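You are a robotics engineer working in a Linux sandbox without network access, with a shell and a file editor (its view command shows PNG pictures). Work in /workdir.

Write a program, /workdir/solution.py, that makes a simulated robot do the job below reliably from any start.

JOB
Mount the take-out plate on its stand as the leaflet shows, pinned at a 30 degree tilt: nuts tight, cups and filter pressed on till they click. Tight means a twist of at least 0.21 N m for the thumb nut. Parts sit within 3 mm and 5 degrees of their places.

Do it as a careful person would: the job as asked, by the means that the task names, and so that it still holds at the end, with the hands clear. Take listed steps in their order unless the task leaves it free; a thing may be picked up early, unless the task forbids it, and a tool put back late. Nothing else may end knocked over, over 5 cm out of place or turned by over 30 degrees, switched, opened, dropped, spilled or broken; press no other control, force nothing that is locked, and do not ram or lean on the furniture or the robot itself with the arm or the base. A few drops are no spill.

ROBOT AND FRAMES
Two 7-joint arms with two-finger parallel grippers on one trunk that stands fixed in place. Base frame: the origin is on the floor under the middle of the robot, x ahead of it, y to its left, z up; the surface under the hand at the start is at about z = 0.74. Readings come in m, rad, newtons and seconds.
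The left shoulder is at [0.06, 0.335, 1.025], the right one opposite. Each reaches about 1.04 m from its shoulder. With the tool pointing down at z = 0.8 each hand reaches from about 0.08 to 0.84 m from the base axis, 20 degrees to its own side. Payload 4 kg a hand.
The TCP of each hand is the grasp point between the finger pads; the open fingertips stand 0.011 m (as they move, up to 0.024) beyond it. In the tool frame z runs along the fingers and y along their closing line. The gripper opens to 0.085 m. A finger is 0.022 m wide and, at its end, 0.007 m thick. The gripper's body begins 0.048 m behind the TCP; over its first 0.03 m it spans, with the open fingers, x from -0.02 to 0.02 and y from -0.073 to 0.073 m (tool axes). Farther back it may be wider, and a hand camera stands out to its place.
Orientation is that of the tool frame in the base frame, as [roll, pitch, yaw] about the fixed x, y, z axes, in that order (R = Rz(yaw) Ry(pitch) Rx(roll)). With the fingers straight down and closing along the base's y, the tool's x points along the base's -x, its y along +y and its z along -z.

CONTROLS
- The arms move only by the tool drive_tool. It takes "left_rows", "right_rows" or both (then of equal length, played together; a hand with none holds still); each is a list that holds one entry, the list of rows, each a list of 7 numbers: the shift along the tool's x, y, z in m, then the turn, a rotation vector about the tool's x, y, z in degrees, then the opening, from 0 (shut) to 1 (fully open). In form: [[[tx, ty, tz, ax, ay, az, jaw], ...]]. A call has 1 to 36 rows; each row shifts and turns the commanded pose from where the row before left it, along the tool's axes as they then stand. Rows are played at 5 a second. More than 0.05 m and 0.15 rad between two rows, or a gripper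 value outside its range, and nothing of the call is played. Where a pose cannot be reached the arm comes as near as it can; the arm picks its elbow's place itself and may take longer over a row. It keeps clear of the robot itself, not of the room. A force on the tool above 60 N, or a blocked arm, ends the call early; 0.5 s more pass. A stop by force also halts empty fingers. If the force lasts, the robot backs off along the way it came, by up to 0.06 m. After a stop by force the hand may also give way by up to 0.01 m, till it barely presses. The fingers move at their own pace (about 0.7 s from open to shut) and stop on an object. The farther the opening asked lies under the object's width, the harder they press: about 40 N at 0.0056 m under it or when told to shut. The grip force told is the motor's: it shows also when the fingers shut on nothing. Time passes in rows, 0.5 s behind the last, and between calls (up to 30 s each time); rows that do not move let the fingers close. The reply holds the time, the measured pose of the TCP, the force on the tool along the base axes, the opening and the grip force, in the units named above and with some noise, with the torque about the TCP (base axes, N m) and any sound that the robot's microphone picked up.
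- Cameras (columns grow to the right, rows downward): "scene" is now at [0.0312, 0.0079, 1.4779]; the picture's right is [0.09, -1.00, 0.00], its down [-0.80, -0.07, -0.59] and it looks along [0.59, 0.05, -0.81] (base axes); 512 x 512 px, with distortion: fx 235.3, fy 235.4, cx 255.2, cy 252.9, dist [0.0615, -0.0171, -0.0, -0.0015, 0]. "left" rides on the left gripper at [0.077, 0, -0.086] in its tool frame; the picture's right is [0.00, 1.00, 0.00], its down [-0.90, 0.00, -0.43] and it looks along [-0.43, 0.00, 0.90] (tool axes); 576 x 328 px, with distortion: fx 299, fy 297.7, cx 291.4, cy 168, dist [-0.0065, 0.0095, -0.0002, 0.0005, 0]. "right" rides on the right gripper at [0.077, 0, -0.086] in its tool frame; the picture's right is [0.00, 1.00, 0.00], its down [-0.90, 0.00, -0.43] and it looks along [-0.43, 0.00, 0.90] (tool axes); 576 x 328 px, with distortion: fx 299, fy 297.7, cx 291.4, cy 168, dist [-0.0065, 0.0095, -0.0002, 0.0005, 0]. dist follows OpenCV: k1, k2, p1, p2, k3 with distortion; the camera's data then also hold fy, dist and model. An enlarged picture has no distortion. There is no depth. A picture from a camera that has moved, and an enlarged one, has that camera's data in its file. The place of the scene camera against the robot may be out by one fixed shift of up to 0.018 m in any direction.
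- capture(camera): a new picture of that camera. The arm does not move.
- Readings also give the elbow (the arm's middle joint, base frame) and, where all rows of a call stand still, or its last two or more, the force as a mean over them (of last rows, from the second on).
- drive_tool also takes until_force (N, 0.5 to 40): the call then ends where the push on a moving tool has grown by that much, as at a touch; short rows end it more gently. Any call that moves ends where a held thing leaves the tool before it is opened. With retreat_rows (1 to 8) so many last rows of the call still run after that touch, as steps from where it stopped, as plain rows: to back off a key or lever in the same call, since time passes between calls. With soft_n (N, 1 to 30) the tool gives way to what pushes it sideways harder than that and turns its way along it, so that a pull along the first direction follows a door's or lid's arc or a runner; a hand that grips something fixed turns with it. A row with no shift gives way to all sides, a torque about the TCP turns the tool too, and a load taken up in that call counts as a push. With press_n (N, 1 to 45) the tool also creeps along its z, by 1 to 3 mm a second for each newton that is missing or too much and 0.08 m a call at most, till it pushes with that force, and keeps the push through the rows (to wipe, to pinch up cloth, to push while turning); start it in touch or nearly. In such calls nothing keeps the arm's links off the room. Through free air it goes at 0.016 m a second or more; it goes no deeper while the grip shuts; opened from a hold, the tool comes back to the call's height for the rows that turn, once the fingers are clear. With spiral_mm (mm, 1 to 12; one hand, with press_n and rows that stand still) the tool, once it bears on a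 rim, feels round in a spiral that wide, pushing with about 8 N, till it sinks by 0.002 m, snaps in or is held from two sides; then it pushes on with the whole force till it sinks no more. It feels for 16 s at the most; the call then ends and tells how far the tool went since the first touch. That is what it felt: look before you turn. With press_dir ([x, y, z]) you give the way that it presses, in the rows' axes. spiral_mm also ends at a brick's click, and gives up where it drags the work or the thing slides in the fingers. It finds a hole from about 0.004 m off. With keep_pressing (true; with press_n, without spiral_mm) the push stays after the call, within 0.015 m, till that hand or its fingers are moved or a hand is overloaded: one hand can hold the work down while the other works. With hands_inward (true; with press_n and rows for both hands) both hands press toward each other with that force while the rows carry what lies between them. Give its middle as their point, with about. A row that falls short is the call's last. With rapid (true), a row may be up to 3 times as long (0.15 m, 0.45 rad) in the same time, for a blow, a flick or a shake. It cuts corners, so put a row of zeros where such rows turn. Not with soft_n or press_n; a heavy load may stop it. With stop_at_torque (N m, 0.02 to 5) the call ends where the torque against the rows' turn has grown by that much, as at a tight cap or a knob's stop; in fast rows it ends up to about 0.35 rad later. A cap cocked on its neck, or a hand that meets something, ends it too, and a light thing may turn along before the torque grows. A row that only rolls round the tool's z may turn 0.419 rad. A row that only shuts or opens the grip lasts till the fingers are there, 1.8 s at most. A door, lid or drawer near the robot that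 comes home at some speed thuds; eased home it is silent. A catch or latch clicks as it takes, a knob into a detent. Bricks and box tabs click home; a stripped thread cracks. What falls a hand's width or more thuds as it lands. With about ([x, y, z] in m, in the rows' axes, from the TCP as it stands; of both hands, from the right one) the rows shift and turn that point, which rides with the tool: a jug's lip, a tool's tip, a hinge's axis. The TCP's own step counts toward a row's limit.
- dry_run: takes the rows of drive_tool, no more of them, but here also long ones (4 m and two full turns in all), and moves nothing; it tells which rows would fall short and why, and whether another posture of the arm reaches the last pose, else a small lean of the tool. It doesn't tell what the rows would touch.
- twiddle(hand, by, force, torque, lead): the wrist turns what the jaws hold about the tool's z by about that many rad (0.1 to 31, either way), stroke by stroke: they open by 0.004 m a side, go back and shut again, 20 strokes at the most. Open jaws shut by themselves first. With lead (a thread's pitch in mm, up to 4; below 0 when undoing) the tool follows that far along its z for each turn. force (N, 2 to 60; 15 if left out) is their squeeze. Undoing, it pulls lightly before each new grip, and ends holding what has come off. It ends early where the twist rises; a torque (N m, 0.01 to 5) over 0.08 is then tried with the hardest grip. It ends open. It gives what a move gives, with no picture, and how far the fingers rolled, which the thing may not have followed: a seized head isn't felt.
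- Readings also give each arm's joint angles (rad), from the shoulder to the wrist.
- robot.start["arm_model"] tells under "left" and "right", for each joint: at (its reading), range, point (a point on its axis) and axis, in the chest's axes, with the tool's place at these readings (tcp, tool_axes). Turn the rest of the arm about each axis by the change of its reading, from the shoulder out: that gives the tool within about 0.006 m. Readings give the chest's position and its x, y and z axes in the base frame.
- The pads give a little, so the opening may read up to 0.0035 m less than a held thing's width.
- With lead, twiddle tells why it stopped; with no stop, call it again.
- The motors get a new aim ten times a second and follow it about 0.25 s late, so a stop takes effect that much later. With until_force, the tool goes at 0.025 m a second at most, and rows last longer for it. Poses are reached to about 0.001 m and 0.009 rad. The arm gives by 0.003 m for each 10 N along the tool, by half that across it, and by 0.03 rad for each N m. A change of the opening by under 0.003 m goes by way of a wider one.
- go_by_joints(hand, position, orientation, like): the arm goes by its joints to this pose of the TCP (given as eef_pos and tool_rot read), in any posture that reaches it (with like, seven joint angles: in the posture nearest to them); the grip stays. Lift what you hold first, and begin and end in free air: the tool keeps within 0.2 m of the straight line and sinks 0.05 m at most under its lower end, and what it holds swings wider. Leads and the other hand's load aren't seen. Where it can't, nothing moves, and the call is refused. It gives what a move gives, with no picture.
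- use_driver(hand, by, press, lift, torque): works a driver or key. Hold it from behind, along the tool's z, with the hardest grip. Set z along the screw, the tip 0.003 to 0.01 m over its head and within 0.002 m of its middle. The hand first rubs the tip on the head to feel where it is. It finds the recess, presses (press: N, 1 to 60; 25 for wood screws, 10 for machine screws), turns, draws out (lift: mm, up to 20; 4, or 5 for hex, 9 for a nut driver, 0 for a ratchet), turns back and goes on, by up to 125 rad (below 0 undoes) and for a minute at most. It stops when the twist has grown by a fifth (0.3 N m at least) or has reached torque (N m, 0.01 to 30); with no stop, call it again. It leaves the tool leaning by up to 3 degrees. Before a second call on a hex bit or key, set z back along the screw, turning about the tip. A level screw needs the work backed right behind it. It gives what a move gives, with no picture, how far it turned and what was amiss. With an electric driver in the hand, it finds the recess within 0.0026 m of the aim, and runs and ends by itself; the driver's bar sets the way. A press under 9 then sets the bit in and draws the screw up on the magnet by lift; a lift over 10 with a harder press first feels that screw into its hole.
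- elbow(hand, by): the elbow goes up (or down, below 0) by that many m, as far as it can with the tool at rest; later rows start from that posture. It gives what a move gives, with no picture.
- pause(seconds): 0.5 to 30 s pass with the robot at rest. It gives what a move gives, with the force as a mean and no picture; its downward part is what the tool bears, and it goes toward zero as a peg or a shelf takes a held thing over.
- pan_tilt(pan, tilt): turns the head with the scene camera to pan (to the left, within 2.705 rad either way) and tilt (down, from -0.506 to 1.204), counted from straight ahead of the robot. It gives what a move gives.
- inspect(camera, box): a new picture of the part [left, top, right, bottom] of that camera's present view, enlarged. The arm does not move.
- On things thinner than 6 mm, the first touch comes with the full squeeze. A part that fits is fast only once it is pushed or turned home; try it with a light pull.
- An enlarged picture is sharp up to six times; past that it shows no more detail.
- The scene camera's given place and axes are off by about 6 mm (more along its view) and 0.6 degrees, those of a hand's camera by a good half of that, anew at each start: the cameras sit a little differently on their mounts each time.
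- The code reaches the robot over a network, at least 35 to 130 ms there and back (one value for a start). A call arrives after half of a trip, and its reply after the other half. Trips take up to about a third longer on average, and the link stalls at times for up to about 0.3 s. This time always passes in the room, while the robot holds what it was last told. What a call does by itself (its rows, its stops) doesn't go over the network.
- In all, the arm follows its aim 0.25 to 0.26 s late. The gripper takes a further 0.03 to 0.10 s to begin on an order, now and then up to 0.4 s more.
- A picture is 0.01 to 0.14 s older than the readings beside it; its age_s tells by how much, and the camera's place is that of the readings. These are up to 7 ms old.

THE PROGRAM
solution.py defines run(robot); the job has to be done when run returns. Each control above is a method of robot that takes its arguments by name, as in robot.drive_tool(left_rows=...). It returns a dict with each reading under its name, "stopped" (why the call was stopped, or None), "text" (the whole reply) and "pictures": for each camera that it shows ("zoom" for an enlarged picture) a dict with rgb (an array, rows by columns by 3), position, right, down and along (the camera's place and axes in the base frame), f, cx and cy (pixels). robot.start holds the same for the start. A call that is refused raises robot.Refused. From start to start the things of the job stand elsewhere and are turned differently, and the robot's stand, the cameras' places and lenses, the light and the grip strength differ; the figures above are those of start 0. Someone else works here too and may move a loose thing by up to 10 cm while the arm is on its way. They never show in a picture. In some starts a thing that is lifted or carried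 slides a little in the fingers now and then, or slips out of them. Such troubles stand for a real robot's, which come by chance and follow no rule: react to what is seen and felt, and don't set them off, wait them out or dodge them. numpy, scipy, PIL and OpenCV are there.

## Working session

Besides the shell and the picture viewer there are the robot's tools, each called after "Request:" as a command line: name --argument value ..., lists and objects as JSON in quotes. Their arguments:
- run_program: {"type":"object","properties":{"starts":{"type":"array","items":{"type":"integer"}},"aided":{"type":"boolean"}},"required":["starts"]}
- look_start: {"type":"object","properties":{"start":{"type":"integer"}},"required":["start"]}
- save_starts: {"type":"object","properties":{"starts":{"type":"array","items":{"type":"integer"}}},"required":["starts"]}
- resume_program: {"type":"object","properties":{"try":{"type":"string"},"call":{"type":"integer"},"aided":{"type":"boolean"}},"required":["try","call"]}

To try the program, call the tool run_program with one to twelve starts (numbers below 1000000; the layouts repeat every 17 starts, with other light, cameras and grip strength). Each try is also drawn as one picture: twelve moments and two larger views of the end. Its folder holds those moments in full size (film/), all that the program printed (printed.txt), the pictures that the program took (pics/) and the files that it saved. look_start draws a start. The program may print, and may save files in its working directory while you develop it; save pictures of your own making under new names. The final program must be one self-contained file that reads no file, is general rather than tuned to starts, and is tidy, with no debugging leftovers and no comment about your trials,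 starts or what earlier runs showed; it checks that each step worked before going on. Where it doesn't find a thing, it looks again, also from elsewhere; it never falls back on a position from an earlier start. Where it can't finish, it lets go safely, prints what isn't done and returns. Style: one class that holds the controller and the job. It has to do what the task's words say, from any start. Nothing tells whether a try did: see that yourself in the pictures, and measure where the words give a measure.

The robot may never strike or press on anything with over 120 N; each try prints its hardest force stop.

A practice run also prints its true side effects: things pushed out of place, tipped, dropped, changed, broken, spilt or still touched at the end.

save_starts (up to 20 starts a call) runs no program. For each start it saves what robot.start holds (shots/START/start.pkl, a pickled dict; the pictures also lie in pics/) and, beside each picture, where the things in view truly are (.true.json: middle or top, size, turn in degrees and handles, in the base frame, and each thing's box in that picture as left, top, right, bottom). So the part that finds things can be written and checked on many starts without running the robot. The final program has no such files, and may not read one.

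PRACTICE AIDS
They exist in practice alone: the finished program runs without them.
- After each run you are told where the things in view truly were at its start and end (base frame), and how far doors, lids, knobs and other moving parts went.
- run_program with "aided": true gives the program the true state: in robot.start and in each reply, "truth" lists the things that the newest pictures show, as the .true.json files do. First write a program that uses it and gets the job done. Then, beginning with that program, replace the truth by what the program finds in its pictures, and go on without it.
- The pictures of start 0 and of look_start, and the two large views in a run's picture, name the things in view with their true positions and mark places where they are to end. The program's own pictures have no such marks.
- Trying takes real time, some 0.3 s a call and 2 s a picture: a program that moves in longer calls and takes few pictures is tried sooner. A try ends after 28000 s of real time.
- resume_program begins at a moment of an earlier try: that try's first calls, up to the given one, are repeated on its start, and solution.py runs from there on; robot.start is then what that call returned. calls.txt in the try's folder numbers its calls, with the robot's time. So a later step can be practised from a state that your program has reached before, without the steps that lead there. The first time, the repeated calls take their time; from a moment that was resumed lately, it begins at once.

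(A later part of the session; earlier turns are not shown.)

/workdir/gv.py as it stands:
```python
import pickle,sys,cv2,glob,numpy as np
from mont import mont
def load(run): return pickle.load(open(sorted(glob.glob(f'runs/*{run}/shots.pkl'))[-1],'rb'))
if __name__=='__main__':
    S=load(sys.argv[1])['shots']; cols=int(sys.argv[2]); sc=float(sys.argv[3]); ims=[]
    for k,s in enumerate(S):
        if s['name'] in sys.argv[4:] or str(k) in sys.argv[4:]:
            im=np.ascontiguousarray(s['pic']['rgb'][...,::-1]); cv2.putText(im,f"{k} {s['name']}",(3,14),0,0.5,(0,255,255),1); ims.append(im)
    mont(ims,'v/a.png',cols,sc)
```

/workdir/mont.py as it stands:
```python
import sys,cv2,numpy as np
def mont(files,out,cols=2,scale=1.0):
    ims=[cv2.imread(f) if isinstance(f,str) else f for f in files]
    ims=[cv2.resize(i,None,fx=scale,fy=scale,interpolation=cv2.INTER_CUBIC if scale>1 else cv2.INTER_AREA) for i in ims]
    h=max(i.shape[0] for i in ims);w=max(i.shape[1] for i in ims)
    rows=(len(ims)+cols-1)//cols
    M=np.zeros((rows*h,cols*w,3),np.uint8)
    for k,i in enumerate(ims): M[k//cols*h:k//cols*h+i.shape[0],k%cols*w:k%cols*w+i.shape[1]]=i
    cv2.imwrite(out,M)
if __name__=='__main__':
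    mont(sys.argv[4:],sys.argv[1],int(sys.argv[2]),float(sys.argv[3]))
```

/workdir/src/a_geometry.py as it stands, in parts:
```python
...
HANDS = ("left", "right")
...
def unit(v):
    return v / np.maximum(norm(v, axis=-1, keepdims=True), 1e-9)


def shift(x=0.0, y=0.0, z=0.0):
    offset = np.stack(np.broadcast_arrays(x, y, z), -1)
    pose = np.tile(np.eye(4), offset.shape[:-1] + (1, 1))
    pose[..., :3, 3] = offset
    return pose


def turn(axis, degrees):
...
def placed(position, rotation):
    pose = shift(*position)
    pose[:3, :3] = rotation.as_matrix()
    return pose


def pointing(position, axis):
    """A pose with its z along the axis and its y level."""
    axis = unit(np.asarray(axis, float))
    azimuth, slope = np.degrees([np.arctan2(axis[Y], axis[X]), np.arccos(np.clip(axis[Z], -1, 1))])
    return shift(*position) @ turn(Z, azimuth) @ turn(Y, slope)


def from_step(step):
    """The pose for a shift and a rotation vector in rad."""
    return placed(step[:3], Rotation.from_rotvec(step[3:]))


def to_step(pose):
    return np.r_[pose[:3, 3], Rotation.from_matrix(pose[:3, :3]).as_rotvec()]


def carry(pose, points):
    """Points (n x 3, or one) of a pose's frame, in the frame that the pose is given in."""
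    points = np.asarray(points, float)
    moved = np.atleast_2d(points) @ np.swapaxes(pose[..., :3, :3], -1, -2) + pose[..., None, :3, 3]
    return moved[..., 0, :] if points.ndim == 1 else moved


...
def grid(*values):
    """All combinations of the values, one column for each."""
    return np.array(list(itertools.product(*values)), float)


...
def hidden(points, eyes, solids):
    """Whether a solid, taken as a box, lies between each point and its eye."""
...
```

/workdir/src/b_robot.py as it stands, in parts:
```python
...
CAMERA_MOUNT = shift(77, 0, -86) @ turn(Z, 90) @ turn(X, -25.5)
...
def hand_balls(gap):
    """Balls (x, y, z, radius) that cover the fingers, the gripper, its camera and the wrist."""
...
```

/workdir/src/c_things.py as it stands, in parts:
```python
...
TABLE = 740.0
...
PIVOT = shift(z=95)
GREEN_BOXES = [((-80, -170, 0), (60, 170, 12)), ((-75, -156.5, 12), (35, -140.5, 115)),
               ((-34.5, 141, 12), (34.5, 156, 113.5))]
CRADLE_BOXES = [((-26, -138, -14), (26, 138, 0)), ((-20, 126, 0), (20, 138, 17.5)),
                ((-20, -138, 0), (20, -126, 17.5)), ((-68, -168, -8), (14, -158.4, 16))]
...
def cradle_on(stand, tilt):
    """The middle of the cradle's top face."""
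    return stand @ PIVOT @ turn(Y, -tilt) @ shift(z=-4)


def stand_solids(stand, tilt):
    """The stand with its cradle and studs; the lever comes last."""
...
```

View /workdir/v/a.png

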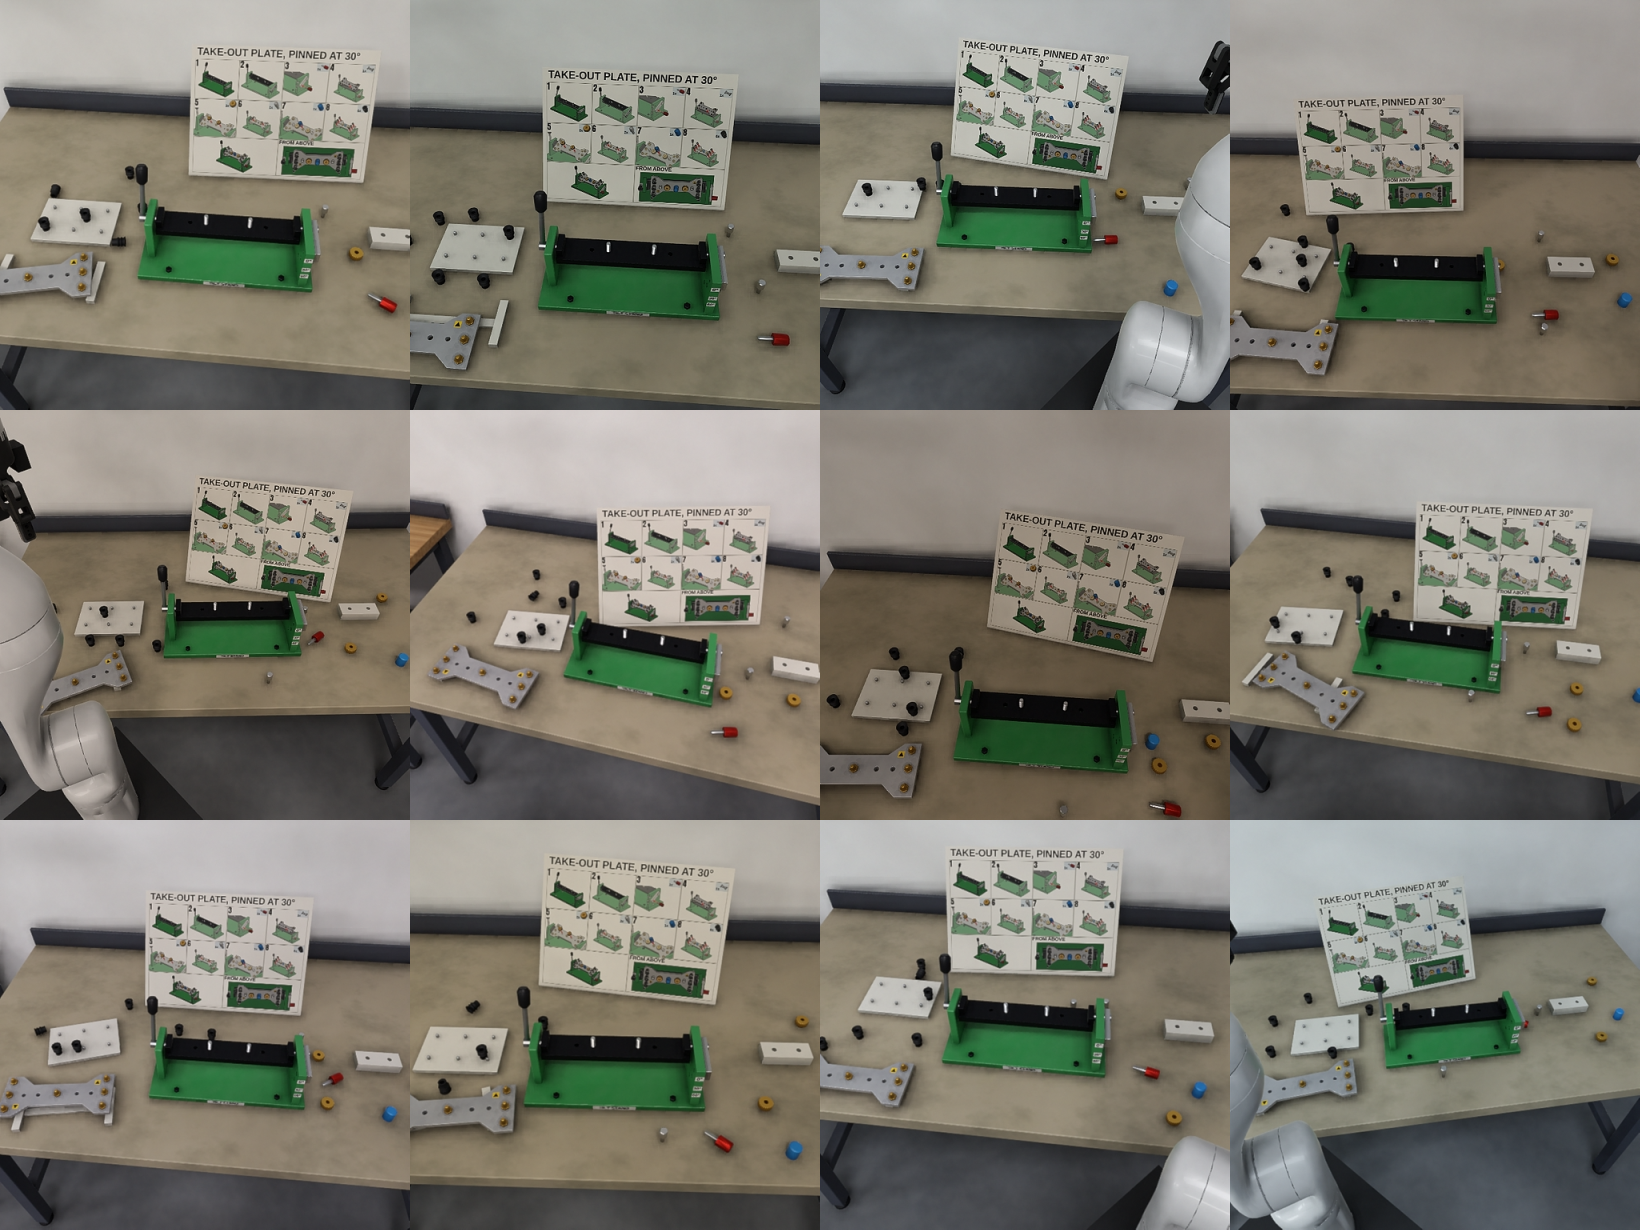

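```bash
cd /workdir && cat > src/d_vision.py <<'EOF'
# ---------------------------------------------------------------- pictures

def make_view(picture, camera, balls):
    """An undistorted picture with its camera's pose; the balls are what the robot covers in it."""
    focal = np.array([picture["f"], picture.get("fy", picture["f"])])
    centre = np.array([picture["cx"], picture["cy"]]) - 0.5
    matrix = np.array([[focal[0], 0, centre[0]], [0, focal[1], centre[1]], [0, 0, 1]])
    rgb = cv2.undistort(np.asarray(picture["rgb"], np.uint8), matrix, np.array(picture.get("dist", [0] * 5), float))
    view = SimpleNamespace(rgb=cv2.GaussianBlur(rgb.astype(np.float32), (0, 0), 0.7), focal=focal, centre=centre,
                           camera=camera, clear=np.zeros(rgb.shape[:2], np.uint8))
    view.clear[3:-3, 3:-3] = 1
    rim = turn(Z, np.arange(0, 360, 30))[:, :3, X]
    for ball in balls:
        outline = carry(pointing(ball[:3], ball[:3] - camera[:3, 3]), (ball[3] + 0.5) * rim)
        paint(view, view.clear, outline, 0)
    return view


def project(view, points):
    local = carry(inv(view.camera), points)
    return local[..., :2] / np.maximum(local[..., 2:], 1) * view.focal + view.centre


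def pixels_per_mm(view, points):
    return view.focal[0] / np.maximum(carry(inv(view.camera), points)[..., Z], 1)


def rays(view, pixels):
    flat = (pixels - view.centre) / view.focal
    return unit(np.concatenate([flat, np.ones_like(flat[..., :1])], -1) @ view.camera[:3, :3].T)


def at_height(view, pixels, height):
    """The points that the pixels show, were they that high over the table."""
    ray = rays(view, pixels)
    return view.camera[:3, 3] + ray * (TABLE + height - view.camera[Z, 3]) / np.minimum(ray[..., 2:], -1e-3)


def sample(image, pixels):
    flat = pixels.reshape(-1, pixels.shape[-2], 2).astype(np.float32)
    values = cv2.remap(np.asarray(image, np.float32), flat, None, cv2.INTER_LINEAR)
    return values.reshape(pixels.shape[:-1] + image.shape[2:])


def paint(view, mask, points, value):
    """Fills the hull of the points in a mask."""
    points = points[carry(inv(view.camera), points)[:, Z] > 15]
    if len(points) > 2:
        hull = cv2.convexHull(np.round(16 * project(view, points)).astype(np.int32))
        cv2.fillConvexPoly(mask, hull, value, shift=4)


def greenness(view):
    red, green, blue = np.log(np.moveaxis(view.rgb, -1, 0) + 12)
    return green - (red + blue) / 2


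def match(view, pose, template, reach, swing):
    """Slides and turns a pose till the template's points lie best on their images; also gives the score."""
    x, y, yaw = grid(*[np.linspace(-1, 1, 13)] * 3).T
    for scale in (1, 0.3, 0.1):
        poses = pose @ shift(x * reach * scale, y * reach * scale) @ turn(Z, yaw * swing * scale)
        blur = reach * scale / 15 * pixels_per_mm(view, pose[:3, 3]) + 0.3
        score = sum(sample(cv2.GaussianBlur(np.float32(image * view.clear), (0, 0), blur),
                           project(view, carry(poses, points))).mean(1) for points, image in template)
        pose = poses[score.argmax()]
    return pose, score.max()


# ---------------------------------------------------------------- edges, and poses fitted to them

def line(first, last, count):
    """Points of an edge, each followed by the edge's direction."""
    points = np.linspace(first, last, count + 2)
    return np.hstack([points[1:-1], unit(np.diff(points, axis=0))[1:]])


def circle(pose, radius, count=24):
    rim = pose @ turn(Z, np.arange(count) * 360 / count) @ shift(x=radius)
    return np.hstack([rim[:, :3, 3], rim[:, :3, Y]])


def carry_edges(pose, edges):
    return np.hstack([carry(pose, edges[:, :3]), edges[:, 3:] @ pose[:3, :3].T])


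def box_edges(low, high):
    corners = grid(*zip(low, high))
    return np.vstack([line(a, b, int(norm(a - b) ** 0.5)) for a, b in itertools.combinations(corners, 2)
                      if np.count_nonzero(a - b) == 1])


def frame_edges():
    holes = [circle(PIVOT @ turn(Y, -tilt) @ shift(-55, y) @ turn(X, 90), 4.5, 10)
             for tilt in (0, 30, 60) for y in (-156.5, -140.5)]
    return np.vstack(holes + [box_edges(*box) for box in GREEN_BOXES])


def cradle_edges():
    rims = [circle(shift(y=y), 4.1, 10) for y in (-73, 73)]
    rims += [circle(shift(x, y, 4) @ turn(X, 90), radius, 12) for x, y, radius in ((-55, -168, 4.5), (0, -171, 9))]
    return np.vstack(rims + [box_edges(*box) for box in CRADLE_BOXES])


def in_sight(view, edges, solids):
    clear = sample(view.clear, project(view, edges[:, :3])) > 0.99
    return edges[clear & ~hidden(edges[:, :3], view.camera[:3, 3], solids)]


def find_edges(view, edges, reach):
    """For each model edge, the plane through the camera and the nearest strong edge seen, and its strength."""
    if not len(edges):
        return np.zeros((0, 3)), np.zeros(0)
    pixels = project(view, edges[:, :3])
    along = unit(project(view, edges[:, :3] + 0.1 * edges[:, 3:]) - pixels)
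    across = along[:, ::-1] * (1, -1)
    span = np.clip(reach * pixels_per_mm(view, edges[:, :3]), 1.5, 60)[:, None]
    steps = np.arange(-np.ceil(span.max()) - 1, np.ceil(span.max()) + 1.1, 0.5)
    probes = pixels[:, None] + across[:, None] * steps[:, None]
    profile = sum(sample(view.rgb, probes + k * along[:, None]) for k in (-1.5, 0, 1.5)) / 3
    slope = norm(profile[:, 2:] - profile[:, :-2], axis=2)
    before, here, after, steps = slope[:, :-2], slope[:, 1:-1], slope[:, 2:], steps[2:-2]
    contrast = here / (profile[:, 2:-2].mean(2) + 60) * (here >= np.maximum(before, after)) * (abs(steps) <= span)
    best = np.arange(len(edges)), (np.sqrt(contrast) * np.exp(-0.5 * (steps / span) ** 2)).argmax(1)
    fine = (before - after)[best] / np.minimum((before - 2 * here + after)[best], -1e-6) / 4
    found = pixels + across * (steps[best[1]] + np.clip(fine, -0.5, 0.5))[:, None]
    strength = np.clip(contrast[best] / 0.06 - 0.3, 0, 1) * (sample(view.clear, found) > 0.99)
    return unit(np.cross(rays(view, found), rays(view, found + along))), strength


def edge_equations(view, edges, reach):
    """The planes of the edges found, how far the model's points miss them, and weights against strays."""
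    normals, strength = find_edges(view, edges, reach)
    miss = ((edges[:, :3] - view.camera[:3, 3]) * normals).sum(1)
    return normals, miss, strength / (1 + (miss / max(reach / 3, 0.3)) ** 2)


def leverage(pose, points, normals):
    """How far points move along the normals for a small step of the pose that they ride with."""
    normals = normals @ pose[:3, :3]
    return np.hstack([normals, np.cross(carry(inv(pose), points), normals)])


def fit(views, outline, pose, spread, reaches, solids=()):
    """Fits a pose to the edges in the views; spread tells how far it may stray along and about its own axes.

    Also gives the share of the model's edges that were found.
    """
    first, stiffness = pose, np.diag(1 / np.r_[spread[:3], np.radians(spread[3:])] ** 2)
    for reach in reaches:
        matrix, pull, weights = stiffness, stiffness @ to_step(inv(first) @ pose), []
        for view in views:
            edges = in_sight(view, carry_edges(pose, outline(carry(inv(pose), view.camera[:3, 3]))), solids)
            normals, miss, weight = edge_equations(view, edges, reach)
            jacobian = leverage(pose, edges[:, :3], normals)
            weighted = jacobian.T * weight * 4 / reach ** 2
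            matrix, pull = matrix + weighted @ jacobian, pull + weighted @ miss
            weights.extend(weight)
        pose = pose @ from_step(-np.linalg.solve(matrix, pull))
    return pose, np.sum(weights) / (len(weights) + 5)


def fit_mount(views, tools, stand, tilt, spread):
    """Fits a hand camera's mount, and the stand's pose with it, to views from several tool poses."""
    model = np.vstack([frame_edges(), carry_edges(cradle_on(np.eye(4), tilt), cradle_edges())])
    first, mount = stand, CAMERA_MOUNT
    stiffness = np.diag(1 / np.r_[spread[:3], np.radians(spread[3:]), [5] * 3, [0.01] * 3] ** 2)
    for reach in (9, 9, 6, 6, 4, 3, 2, 2, 1.5, 1, 1):
        matrix, weights = stiffness, []
        pull = stiffness @ np.r_[to_step(inv(first) @ stand), to_step(inv(CAMERA_MOUNT) @ mount)]
        for view, tool in zip(views, tools):
            view.camera = tool @ mount
            edges = in_sight(view, carry_edges(stand, model), stand_solids(stand, tilt))
            normals, miss, weight = edge_equations(view, edges, reach)
            jacobian = np.hstack([leverage(stand, edges[:, :3], normals), -leverage(view.camera, edges[:, :3], normals)])
            weighted = jacobian.T * weight * 4 / reach ** 2
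            matrix, pull = matrix + weighted @ jacobian, pull + weighted @ miss
            weights.extend(weight)
        step = -np.linalg.solve(matrix, pull)
        stand, mount = stand @ from_step(step[:6]), mount @ from_step(step[6:])
    return mount, stand, np.mean(weights)


# ---------------------------------------------------------------- finding things

def match_stand(view, stand, reach, swing):
    """The stand's rough pose from where the picture is green."""
    green = greenness(view) > 0.35
    solids = stand_solids(np.eye(4), 0)
    eye = carry(inv(stand), view.camera[:3, 3])
    frame = np.vstack([grid(np.linspace(-75, 55, 8), np.linspace(-165, 165, 14), (12,)),
                       grid((-70, -20, 30), (-156.5, -140.5), (30, 70, 110)), grid((-30, 30), (141, 156), (30, 70, 110))])
    around = np.vstack([grid((-90, 70), np.linspace(-170, 170, 12), (0,)), grid(np.linspace(-80, 60, 8), (-180, 180), (0,)),
                        grid((-20, 20), np.linspace(-120, 120, 10), (91,))])
    template = [(points[~hidden(points, eye, solids)], sign * green) for points, sign in ((frame, 1.0), (around, -1.0))]
    return match(view, stand, template, reach, swing)


def spot_stand(view):
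    """The stand, if one of the picture's green patches has its shape."""
    _, _, stats, centres = cv2.connectedComponentsWithStats(np.uint8(greenness(view) > 0.35))
    found = [(None, 0.5)]
    for k in 1 + np.argsort(-stats[1:, cv2.CC_STAT_AREA])[:3]:
        x, y, _ = at_height(view, centres[k], 25)
        found.append(match_stand(view, shift(x, y, TABLE) @ turn(Z, np.degrees(np.arctan2(y, x))), 80, 50))
    return max(found, key=lambda pair: pair[1])[0]


EOF
cat > lab.py <<'EOF'
import glob,pickle,time,sys
exec(''.join(open(f).read() for f in sorted(glob.glob('src/[a-d]_*.py'))))
from mont import mont
from gv import load
np.set_printoptions(precision=2,suppress=True,linewidth=170)
def rd(r,h): return placed(1000*np.array(r[h+'_eef_pos']),Rotation.from_euler('xyz',r[h+'_tool_rot']))
def sv(s,mount=None):
    p=s['pic']
    if s['cam']=='scene': return make_view(p,placed(1000*np.array(p['position']),Rotation.from_matrix(np.column_stack([p['right'],p['down'],p['along']]))),[])
    T=rd(s['state'],s['cam']); b=hand_balls(1000*s['state'][s['cam']+'_finger_gap']); b[:,:3]=carry(T,b[:,:3])
    v=make_view(p,T@(CAMERA_MOUNT if mount is None else mount[s['cam']]),b); v.tool=T; return v
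def dd(a,b):
    s=to_step(inv(a)@b); return np.r_[s[:3],np.degrees(s[3:])]
def bgr(v): return np.ascontiguousarray(v.rgb[...,::-1].astype(np.uint8))
RUNS=[0,1,2,4,7,8,9,10,11,12,13,14,16]
EOF
cat > t_cal.py <<'EOF'
from lab import *
out={}
for k in RUNS:
    D=load(f'01[01]_start{k}'); S=D['shots']; v=sv(S[0]); t=time.time(); st=spot_stand(v); print(k,'scene',dd(D['stand'],st)[[0,1,5]]); out[k]={}
    for h in HANDS:
        V=[sv(s) for s in S if s['name']=='calib' and s['cam']==h]
        s1,sc=match_stand(V[0],st,45,6)
        m,s2,q=fit_mount(V,[v.tool for v in V],s1,0,(20,20,3,.01,.01,5)); out[k][h]=m
        print('  ',h[0],len(V),dd(D['stand'],s1)[[0,1,5]],round(sc,2),dd(D['stand'],s2)[[0,1,2,5]],round(q,2),dd(CAMERA_MOUNT,m))
pickle.dump(out,open('mounts.pkl','wb')); print(time.time()-t)
EOF
python t_cal.py
```

```text
0 scene [ 9.13 13.46  0.06]
   l 4 [-2.1  -0.04  0.26] 1.0 [ 0.02  0.02 -0.11  0.24] 0.43 [ 1.69  3.95 -3.57  0.19 -0.22 -0.19]
   r 4 [ 0.89 -3.05  0.06] 1.0 [-0.12 -0.09  0.51 -0.23] 0.43 [ 4.5  -1.15 -5.52 -0.22 -0.27  0.02]
1 scene [-5.34  5.7  -1.35]
   l 4 [ 0.47 -1.24  0.05] 1.0 [ 0.09  0.22 -0.41  0.14] 0.45 [ 0.25  1.85 -5.57  0.34  0.1   0.02]
   r 4 [-1.   -0.46  0.25] 1.0 [ 0.23  0.35 -0.54  0.14] 0.44 [-0.07  1.85 -4.91 -0.09  0.11 -0.1 ]
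2 scene [8.08 4.66 0.48]
   l 3 [ 1.29  0.83 -0.72] 0.92 [-0.71  0.1   0.34 -0.04] 0.39 [ 1.28  1.95 -4.61  0.27  0.14 -0.29]
   r 4 [-3.92  4.55 -0.02] 0.85 [-0.16 -0.38  0.79 -0.  ] 0.51 [-1.62  0.18  0.87  0.04 -0.22 -0.23]
4 scene [-12.72   2.76   0.88]
   l 4 [-6.69 -0.13 -0.02] 1.0 [-0.16  0.34  0.9   0.22] 0.44 [-0.44  4.69 -1.27 -0.13  0.19 -0.26]
   r 4 [-0.72  3.74  0.48] 1.0 [-0.07  0.28  0.38 -0.38] 0.49 [-0.99 -1.51  1.56  0.12 -0.4   0.27]
7 scene [-13.93 -16.98  -0.11]
   l 4 [ 7.78 -7.9  -1.01] 0.92 [ 0.8  -5.51  0.27  0.07] 0.32 [ 2.66 -1.35  1.15 -0.03 -0.33 -0.23]
   r 4 [-3.4   0.25  0.39] 1.0 [ 0.27  0.1  -1.    0.22] 0.41 [-0.96  1.52 -1.47 -0.26  0.15 -0.1 ]
8 scene [19.28 -1.37 -1.39]
   l 4 [  3.22 -19.76   1.11] 0.91 [  1.1  -18.96  -5.06   0.84] 0.14 [-6.19 -0.05  5.13  0.56  0.53 -0.16]
   r 4 [3.01 2.72 0.71] 1.0 [-0.11  0.02 -0.82  0.19] 0.38 [-2.29 -2.11 -7.18  0.32 -0.09  0.09]
9 scene [ 2.04 16.73  3.55]
   l 4 [-1.52  2.47 -0.35] 1.0 [-0.34  0.26  0.17  0.35] 0.45 [-2.78  1.63 -6.74 -0.18  0.06 -0.38]
   r 4 [-3.   -0.19  0.55] 1.0 [ 0.04  0.11 -0.25  0.5 ] 0.46 [-2.05  1.94 -2.58 -0.14  0.32 -0.26]
10 scene [-9.17  1.1  -0.86]
   l 4 [-2.37 -2.02  1.04] 1.0 [ 0.18 -0.06 -0.79 -0.26] 0.45 [ 2.63 -0.37 -0.96 -0.24 -0.2   0.48]
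   r 4 [-0.28 -5.8  -0.36] 1.0 [  2.18  -1.42 -10.55  -1.79] 0.18 [0.77 1.95 9.91 1.23 0.3  1.02]
11 scene [ 9.78 14.89 -0.4 ]
   l 4 [ 0.68 -0.06 -0.2 ] 1.0 [-0.08  0.06  0.29  0.65] 0.48 [ 0.7  -1.39 -4.32 -0.08  0.12 -0.62]
   r 4 [-2.31  0.72 -0.1 ] 1.0 [-0.04  0.06  0.21 -0.06] 0.55 [ 2.52  0.12  4.04  0.24 -0.27 -0.03]
12 scene [3.33 6.32 2.59]
   l 4 [-4.54 -4.51  0.59] 1.0 [ 0.1   0.02 -0.61 -0.  ] 0.4 [ 2.79  3.13 -0.87 -0.05  0.29  0.24]
   r 4 [-1.58 -1.14 -0.41] 1.0 [-0.14 -0.51  1.44  0.44] 0.44 [-3.01  1.04  0.63  0.19  0.72 -0.34]
13 scene [10.28 -4.22  0.2 ]
   l 4 [5.02 0.26 0.6 ] 0.92 [ 0.55  0.24 -0.84  0.03] 0.46 [ 1.   -0.88 -8.3  -0.04  0.07 -0.08]
   r 4 [-0.25  3.23  0.2 ] 0.84 [-0.22  0.25  0.6   0.3 ] 0.4 [ 0.3   0.1   1.04 -0.02 -0.09 -0.62]
14 scene [  4.09 -20.48  -1.76]
   l 4 [-0.94  9.03  1.34] 0.68 [-0.19  0.95  2.45 -0.16] 0.44 [ 0.03  2.51 -1.36 -0.06  0.04  0.21]
   r 4 [  8.18 -18.93   0.84] 0.82 [  2.92 -16.92  -1.47   1.19] 0.17 [ 1.58  0.83  6.1   0.3  -0.12 -0.1 ]
16 scene [-14.72  11.2   -0.57]
   l 4 [-5.79  4.35 -0.17] 1.0 [-0.18 -0.25 -0.36  0.55] 0.43 [-4.84  0.55  4.69 -0.16  0.23 -0.59]
   r 4 [ 0.99 -0.94  0.13] 1.0 [ 0.16 -0.12 -0.78 -0.01] 0.41 [-0.01  0.36 -5.35  0.15  0.05 -0.11]
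0.5531609058380127
```

```bash
cd /workdir && cat > t_cal2.py <<'EOF'
from lab import *
M=pickle.load(open('mounts.pkl','rb'))
model=np.vstack([frame_edges(), carry_edges(cradle_on(np.eye(4), 0), cradle_edges())])
for k in (11,16,9):
    D=load(f'01[01]_start{k}'); S=D['shots']; st=D['stand']
    for h in HANDS:
        print(k,h,dd(CAMERA_MOUNT,M[k][h]))
        for s in S:
            if s['name']=='calib' and s['cam']==h:
                v=sv(s,M[k]); P=st
                for r in (3,2,2,1,1,1,.7): P,q=fit([v],lambda e:model,P,(20,20,20,5,5,5),(r,),stand_solids(P,0))
                cam=st@inv(P)@v.camera; p=s['pic']; given=placed(1000*np.array(p['position']),Rotation.from_matrix(np.column_stack([p['right'],p['down'],p['along']])))
                nom=v.tool@CAMERA_MOUNT; e=dd(nom,cam); g=dd(nom,given)
                print('   ',e,round(q,2),'world',nom[:3,:3]@e[3:],'given',g, 'gw',nom[:3,:3]@g[:3],nom[:3,:3]@g[3:])
EOF
python t_cal2.py
```

```text
11 left [ 0.7  -1.39 -4.32 -0.08  0.12 -0.62]
    [ 2.59 -0.48 -3.75  0.13 -0.29 -0.08] 0.47 world [-0.28  0.13 -0.11] given [ 0.62  0.26 -0.04  0.11 -0.07  0.07] gw [0.18 0.62 0.19] [-0.01  0.11 -0.1 ]
    [ 0.49 -0.59 -4.36  0.14  0.1   0.15] 0.46 world [-0.17  0.1  -0.11] given [-0.23  0.69  0.19  0.05  0.01  0.11] gw [-0.15  0.68  0.29] [-0.04  0.06 -0.1 ]
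    [ 4.21 -2.96 -4.74 -0.39 -0.57 -0.25] 0.46 world [ 0.58  0.39 -0.23] given [-0.95  0.61 -0.16 -0.03  0.02 -0.02] gw [-0.51  1.01  0.16] [-0.01  0.04  0.02]
    [ 2.79 -0.03 -3.85  0.11 -0.33 -0.18] 0.53 world [ 0.11  0.37 -0.06] given [-0.25 -0.16 -0.49  0.   -0.02  0.01] gw [-0.25  0.42  0.29] [ 0.    0.   -0.02]
11 right [ 2.52  0.12  4.04  0.24 -0.27 -0.03]
    [ 2.21  0.41  4.25  0.31 -0.22 -0.06] 0.51 world [-0.21  0.31 -0.09] given [-0.6  -0.51  1.22 -0.01 -0.05  0.13] gw [ 0.34 -0.6  -1.28] [ 0.04 -0.01 -0.13]
    [ 3.44  0.3   4.55  0.26 -0.43 -0.13] 0.55 world [ 0.44  0.27 -0.05] given [ 0.05 -0.24  1.2  -0.03 -0.09  0.1 ] gw [ 0.16 -0.59 -1.06] [ 0.02  0.01 -0.13]
    [ 2.64 -0.23  4.15  0.19 -0.26 -0.08] 0.52 world [ 0.25 -0.18 -0.14] given [ 0.69 -0.59  0.31 -0.02  0.01  0.07] gw [ 0.27 -0.51 -0.77] [-0.04  0.04 -0.04]
    [ 1.51  2.39  4.11  0.62 -0.07  0.01] 0.54 world [-0.62 -0.05 -0.05] given [-0.18 -1.02  0.62 -0.06 -0.03  0.01] gw [ 0.18 -0.42 -1.11] [ 0.06 -0.02 -0.02]
16 left [-4.84  0.55  4.69 -0.16  0.23 -0.59]
    [-2.84  1.35  4.3  -0.11 -0.06 -0.15] 0.48 world [-0.14 -0.11  0.08] given [-0.1   0.12 -0.41  0.07  0.01  0.04] gw [-0.16 -0.1   0.4 ] [ 0.04  0.07 -0.02]
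    [-0.89  0.64  3.76 -0.18 -0.45 -0.26] 0.41 world [ 0.33  0.44 -0.09] given [ 0.04  0.53  0.23 -0.06 -0.09  0.01] gw [-0.46 -0.33  0.11] [ 0.04  0.07 -0.07]
    [-4.57  0.63  4.18 -0.13  0.11 -0.07] 0.42 world [0.06 0.12 0.13] given [ 0.15  0.39 -0.07  0.05  0.02  0.05] gw [-0.33  0.21  0.18] [-0.05  0.02 -0.05]
    [-5.12  0.93  3.43 -0.15  0.22  0.01] 0.41 world [-0.05 -0.2   0.17] given [-0.52  0.19 -0.12  0.07 -0.09  0.03] gw [-0.43 -0.29  0.22] [ 0.05  0.06 -0.08]
16 right [-0.01  0.36 -5.35  0.15  0.05 -0.11]
    [ 0.1   1.58 -6.3   0.27  0.07 -0.12] 0.4 world [-0.02  0.27  0.14] given [ 0.59 -0.36  0.75  0.08 -0.06 -0.01] gw [ 0.18  0.59 -0.81] [-0.05  0.08 -0.03]
    [ 0.43 -1.24 -5.66 -0.15 -0.07  0.02] 0.41 world [ 0.13  0.11 -0.01] given [-0.16 -0.09  0.5  -0.02 -0.02  0.11] gw [ 0.01  0.36 -0.39] [-0.01  0.06 -0.09]
    [ 1.09  2.59 -6.67  0.41 -0.1  -0.06] 0.36 world [ 0.4  -0.08  0.1 ] given [ 0.07 -0.42  0.64  0.03 -0.12  0.07] gw [ 0.28  0.03 -0.72] [ 0.08  0.05 -0.1 ]
    [-0.04  1.1  -5.85  0.18  0.1  -0.14] 0.38 world [-0.18  0.05  0.17] given [-0.18 -0.08  1.14  0.06  0.08  0.04] gw [ 0.57  0.62 -0.79] [-0.01  0.1   0.03]
9 left [-2.78  1.63 -6.74 -0.18  0.06 -0.38]
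    [-1.5   2.77 -6.73 -0.05 -0.18 -0.14] 0.47 world [-0.22 -0.05  0.  ] given [ 0.71  0.25  0.18 -0.01  0.09  0.02] gw [0.31 0.71 0.01] [ 0.08 -0.01  0.04]
    [-1.66  0.42 -6.8  -0.27 -0.17  0.02] 0.51 world [ 0.32  0.   -0.03] given [-0.19  0.73  0.18 -0.1  -0.05  0.11] gw [-0.19  0.69  0.3 ] [ 0.12  0.07 -0.08]
    [-0.12  0.83 -6.66 -0.3  -0.31 -0.18] 0.43 world [ 0.13  0.44 -0.11] given [-0.34  0.16 -0.47  0.05 -0.11 -0.03] gw [-0.17  0.46  0.35] [ 0.12  0.02 -0.03]
    [-3.26  1.67 -7.77 -0.15  0.13 -0.04] 0.46 world [-0.11 -0.12  0.13] given [-0.29 -0.13 -0.63  0.16  0.13 -0.04] gw [-0.54  0.35  0.31] [0.16 0.04 0.12]
9 right [-2.05  1.94 -2.58 -0.14  0.32 -0.26]
    [-0.43  3.84 -2.81  0.16  0.03  0.18] 0.48 world [ 0.14  0.15 -0.13] given [-0.88 -0.57  1.24  0.1   0.12  0.04] gw [ 0.31 -0.89 -1.32] [0.12 0.1  0.04]
    [-0.64  1.39 -2.85 -0.22  0.03  0.24] 0.46 world [ 0.03  0.31 -0.1 ] given [ 0.81 -0.56  0.66 -0.04 -0.03 -0.07] gw [-0.23 -0.46 -1.07] [ 0.07 -0.02  0.05]
    [ 0.57  1.59 -2.7  -0.28 -0.08 -0.03] 0.42 world [-0.18  0.17 -0.15] given [-0.66  0.2   1.33  0.07  0.   -0.06] gw [-0.21 -0.63 -1.34] [0.04 0.   0.09]
    [ 1.44  2.71 -3.42 -0.06 -0.3  -0.  ] 0.47 world [-0.05 -0.2  -0.23] given [-0.31 -1.22  0.7  -0.03  0.06  0.1 ] gw [ 0.14 -0.37 -1.38] [ 0.09  0.08 -0.01]
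```

```bash
cd /workdir && cat > t_ov.py <<'EOF'
from lab import *
M=pickle.load(open('mounts.pkl','rb'))
model=np.vstack([frame_edges(), carry_edges(cradle_on(np.eye(4), 0), cradle_edges())])
D=load('010_start11'); ims=[]
for s in [s for s in D['shots'] if s['name']=='calib'][1:7:3]:
    v=sv(s,M[11]); P=D['stand']
    for r in (3,2,2,1,1,1,.7): P,q=fit([v],lambda e:model,P,(20,20,20,5,5,5),(r,),stand_solids(P,0))
    E=in_sight(v,carry_edges(P,model),stand_solids(P,0)); n,m,w=edge_equations(v,E,1)
    im=cv2.resize(s['pic']['rgb'][...,::-1],None,fx=2.6,fy=2.6,interpolation=cv2.INTER_CUBIC)
    for p,ww in zip(project(v,E[:,:3]),w): cv2.circle(im,tuple(np.round((p+.5)*2.6-.5).astype(int)),1,(0,255,255) if ww>.5 else (255,0,255),-1)
    c,_=cv2.findContours(cv2.resize(v.clear,None,fx=2.6,fy=2.6),cv2.RETR_LIST,cv2.CHAIN_APPROX_NONE); cv2.drawContours(im,c,-1,(0,0,255),1)
    ims.append(im)
mont(ims,'v/a.png',1)
EOF
python t_ov.py
```

```text
(no output)
```

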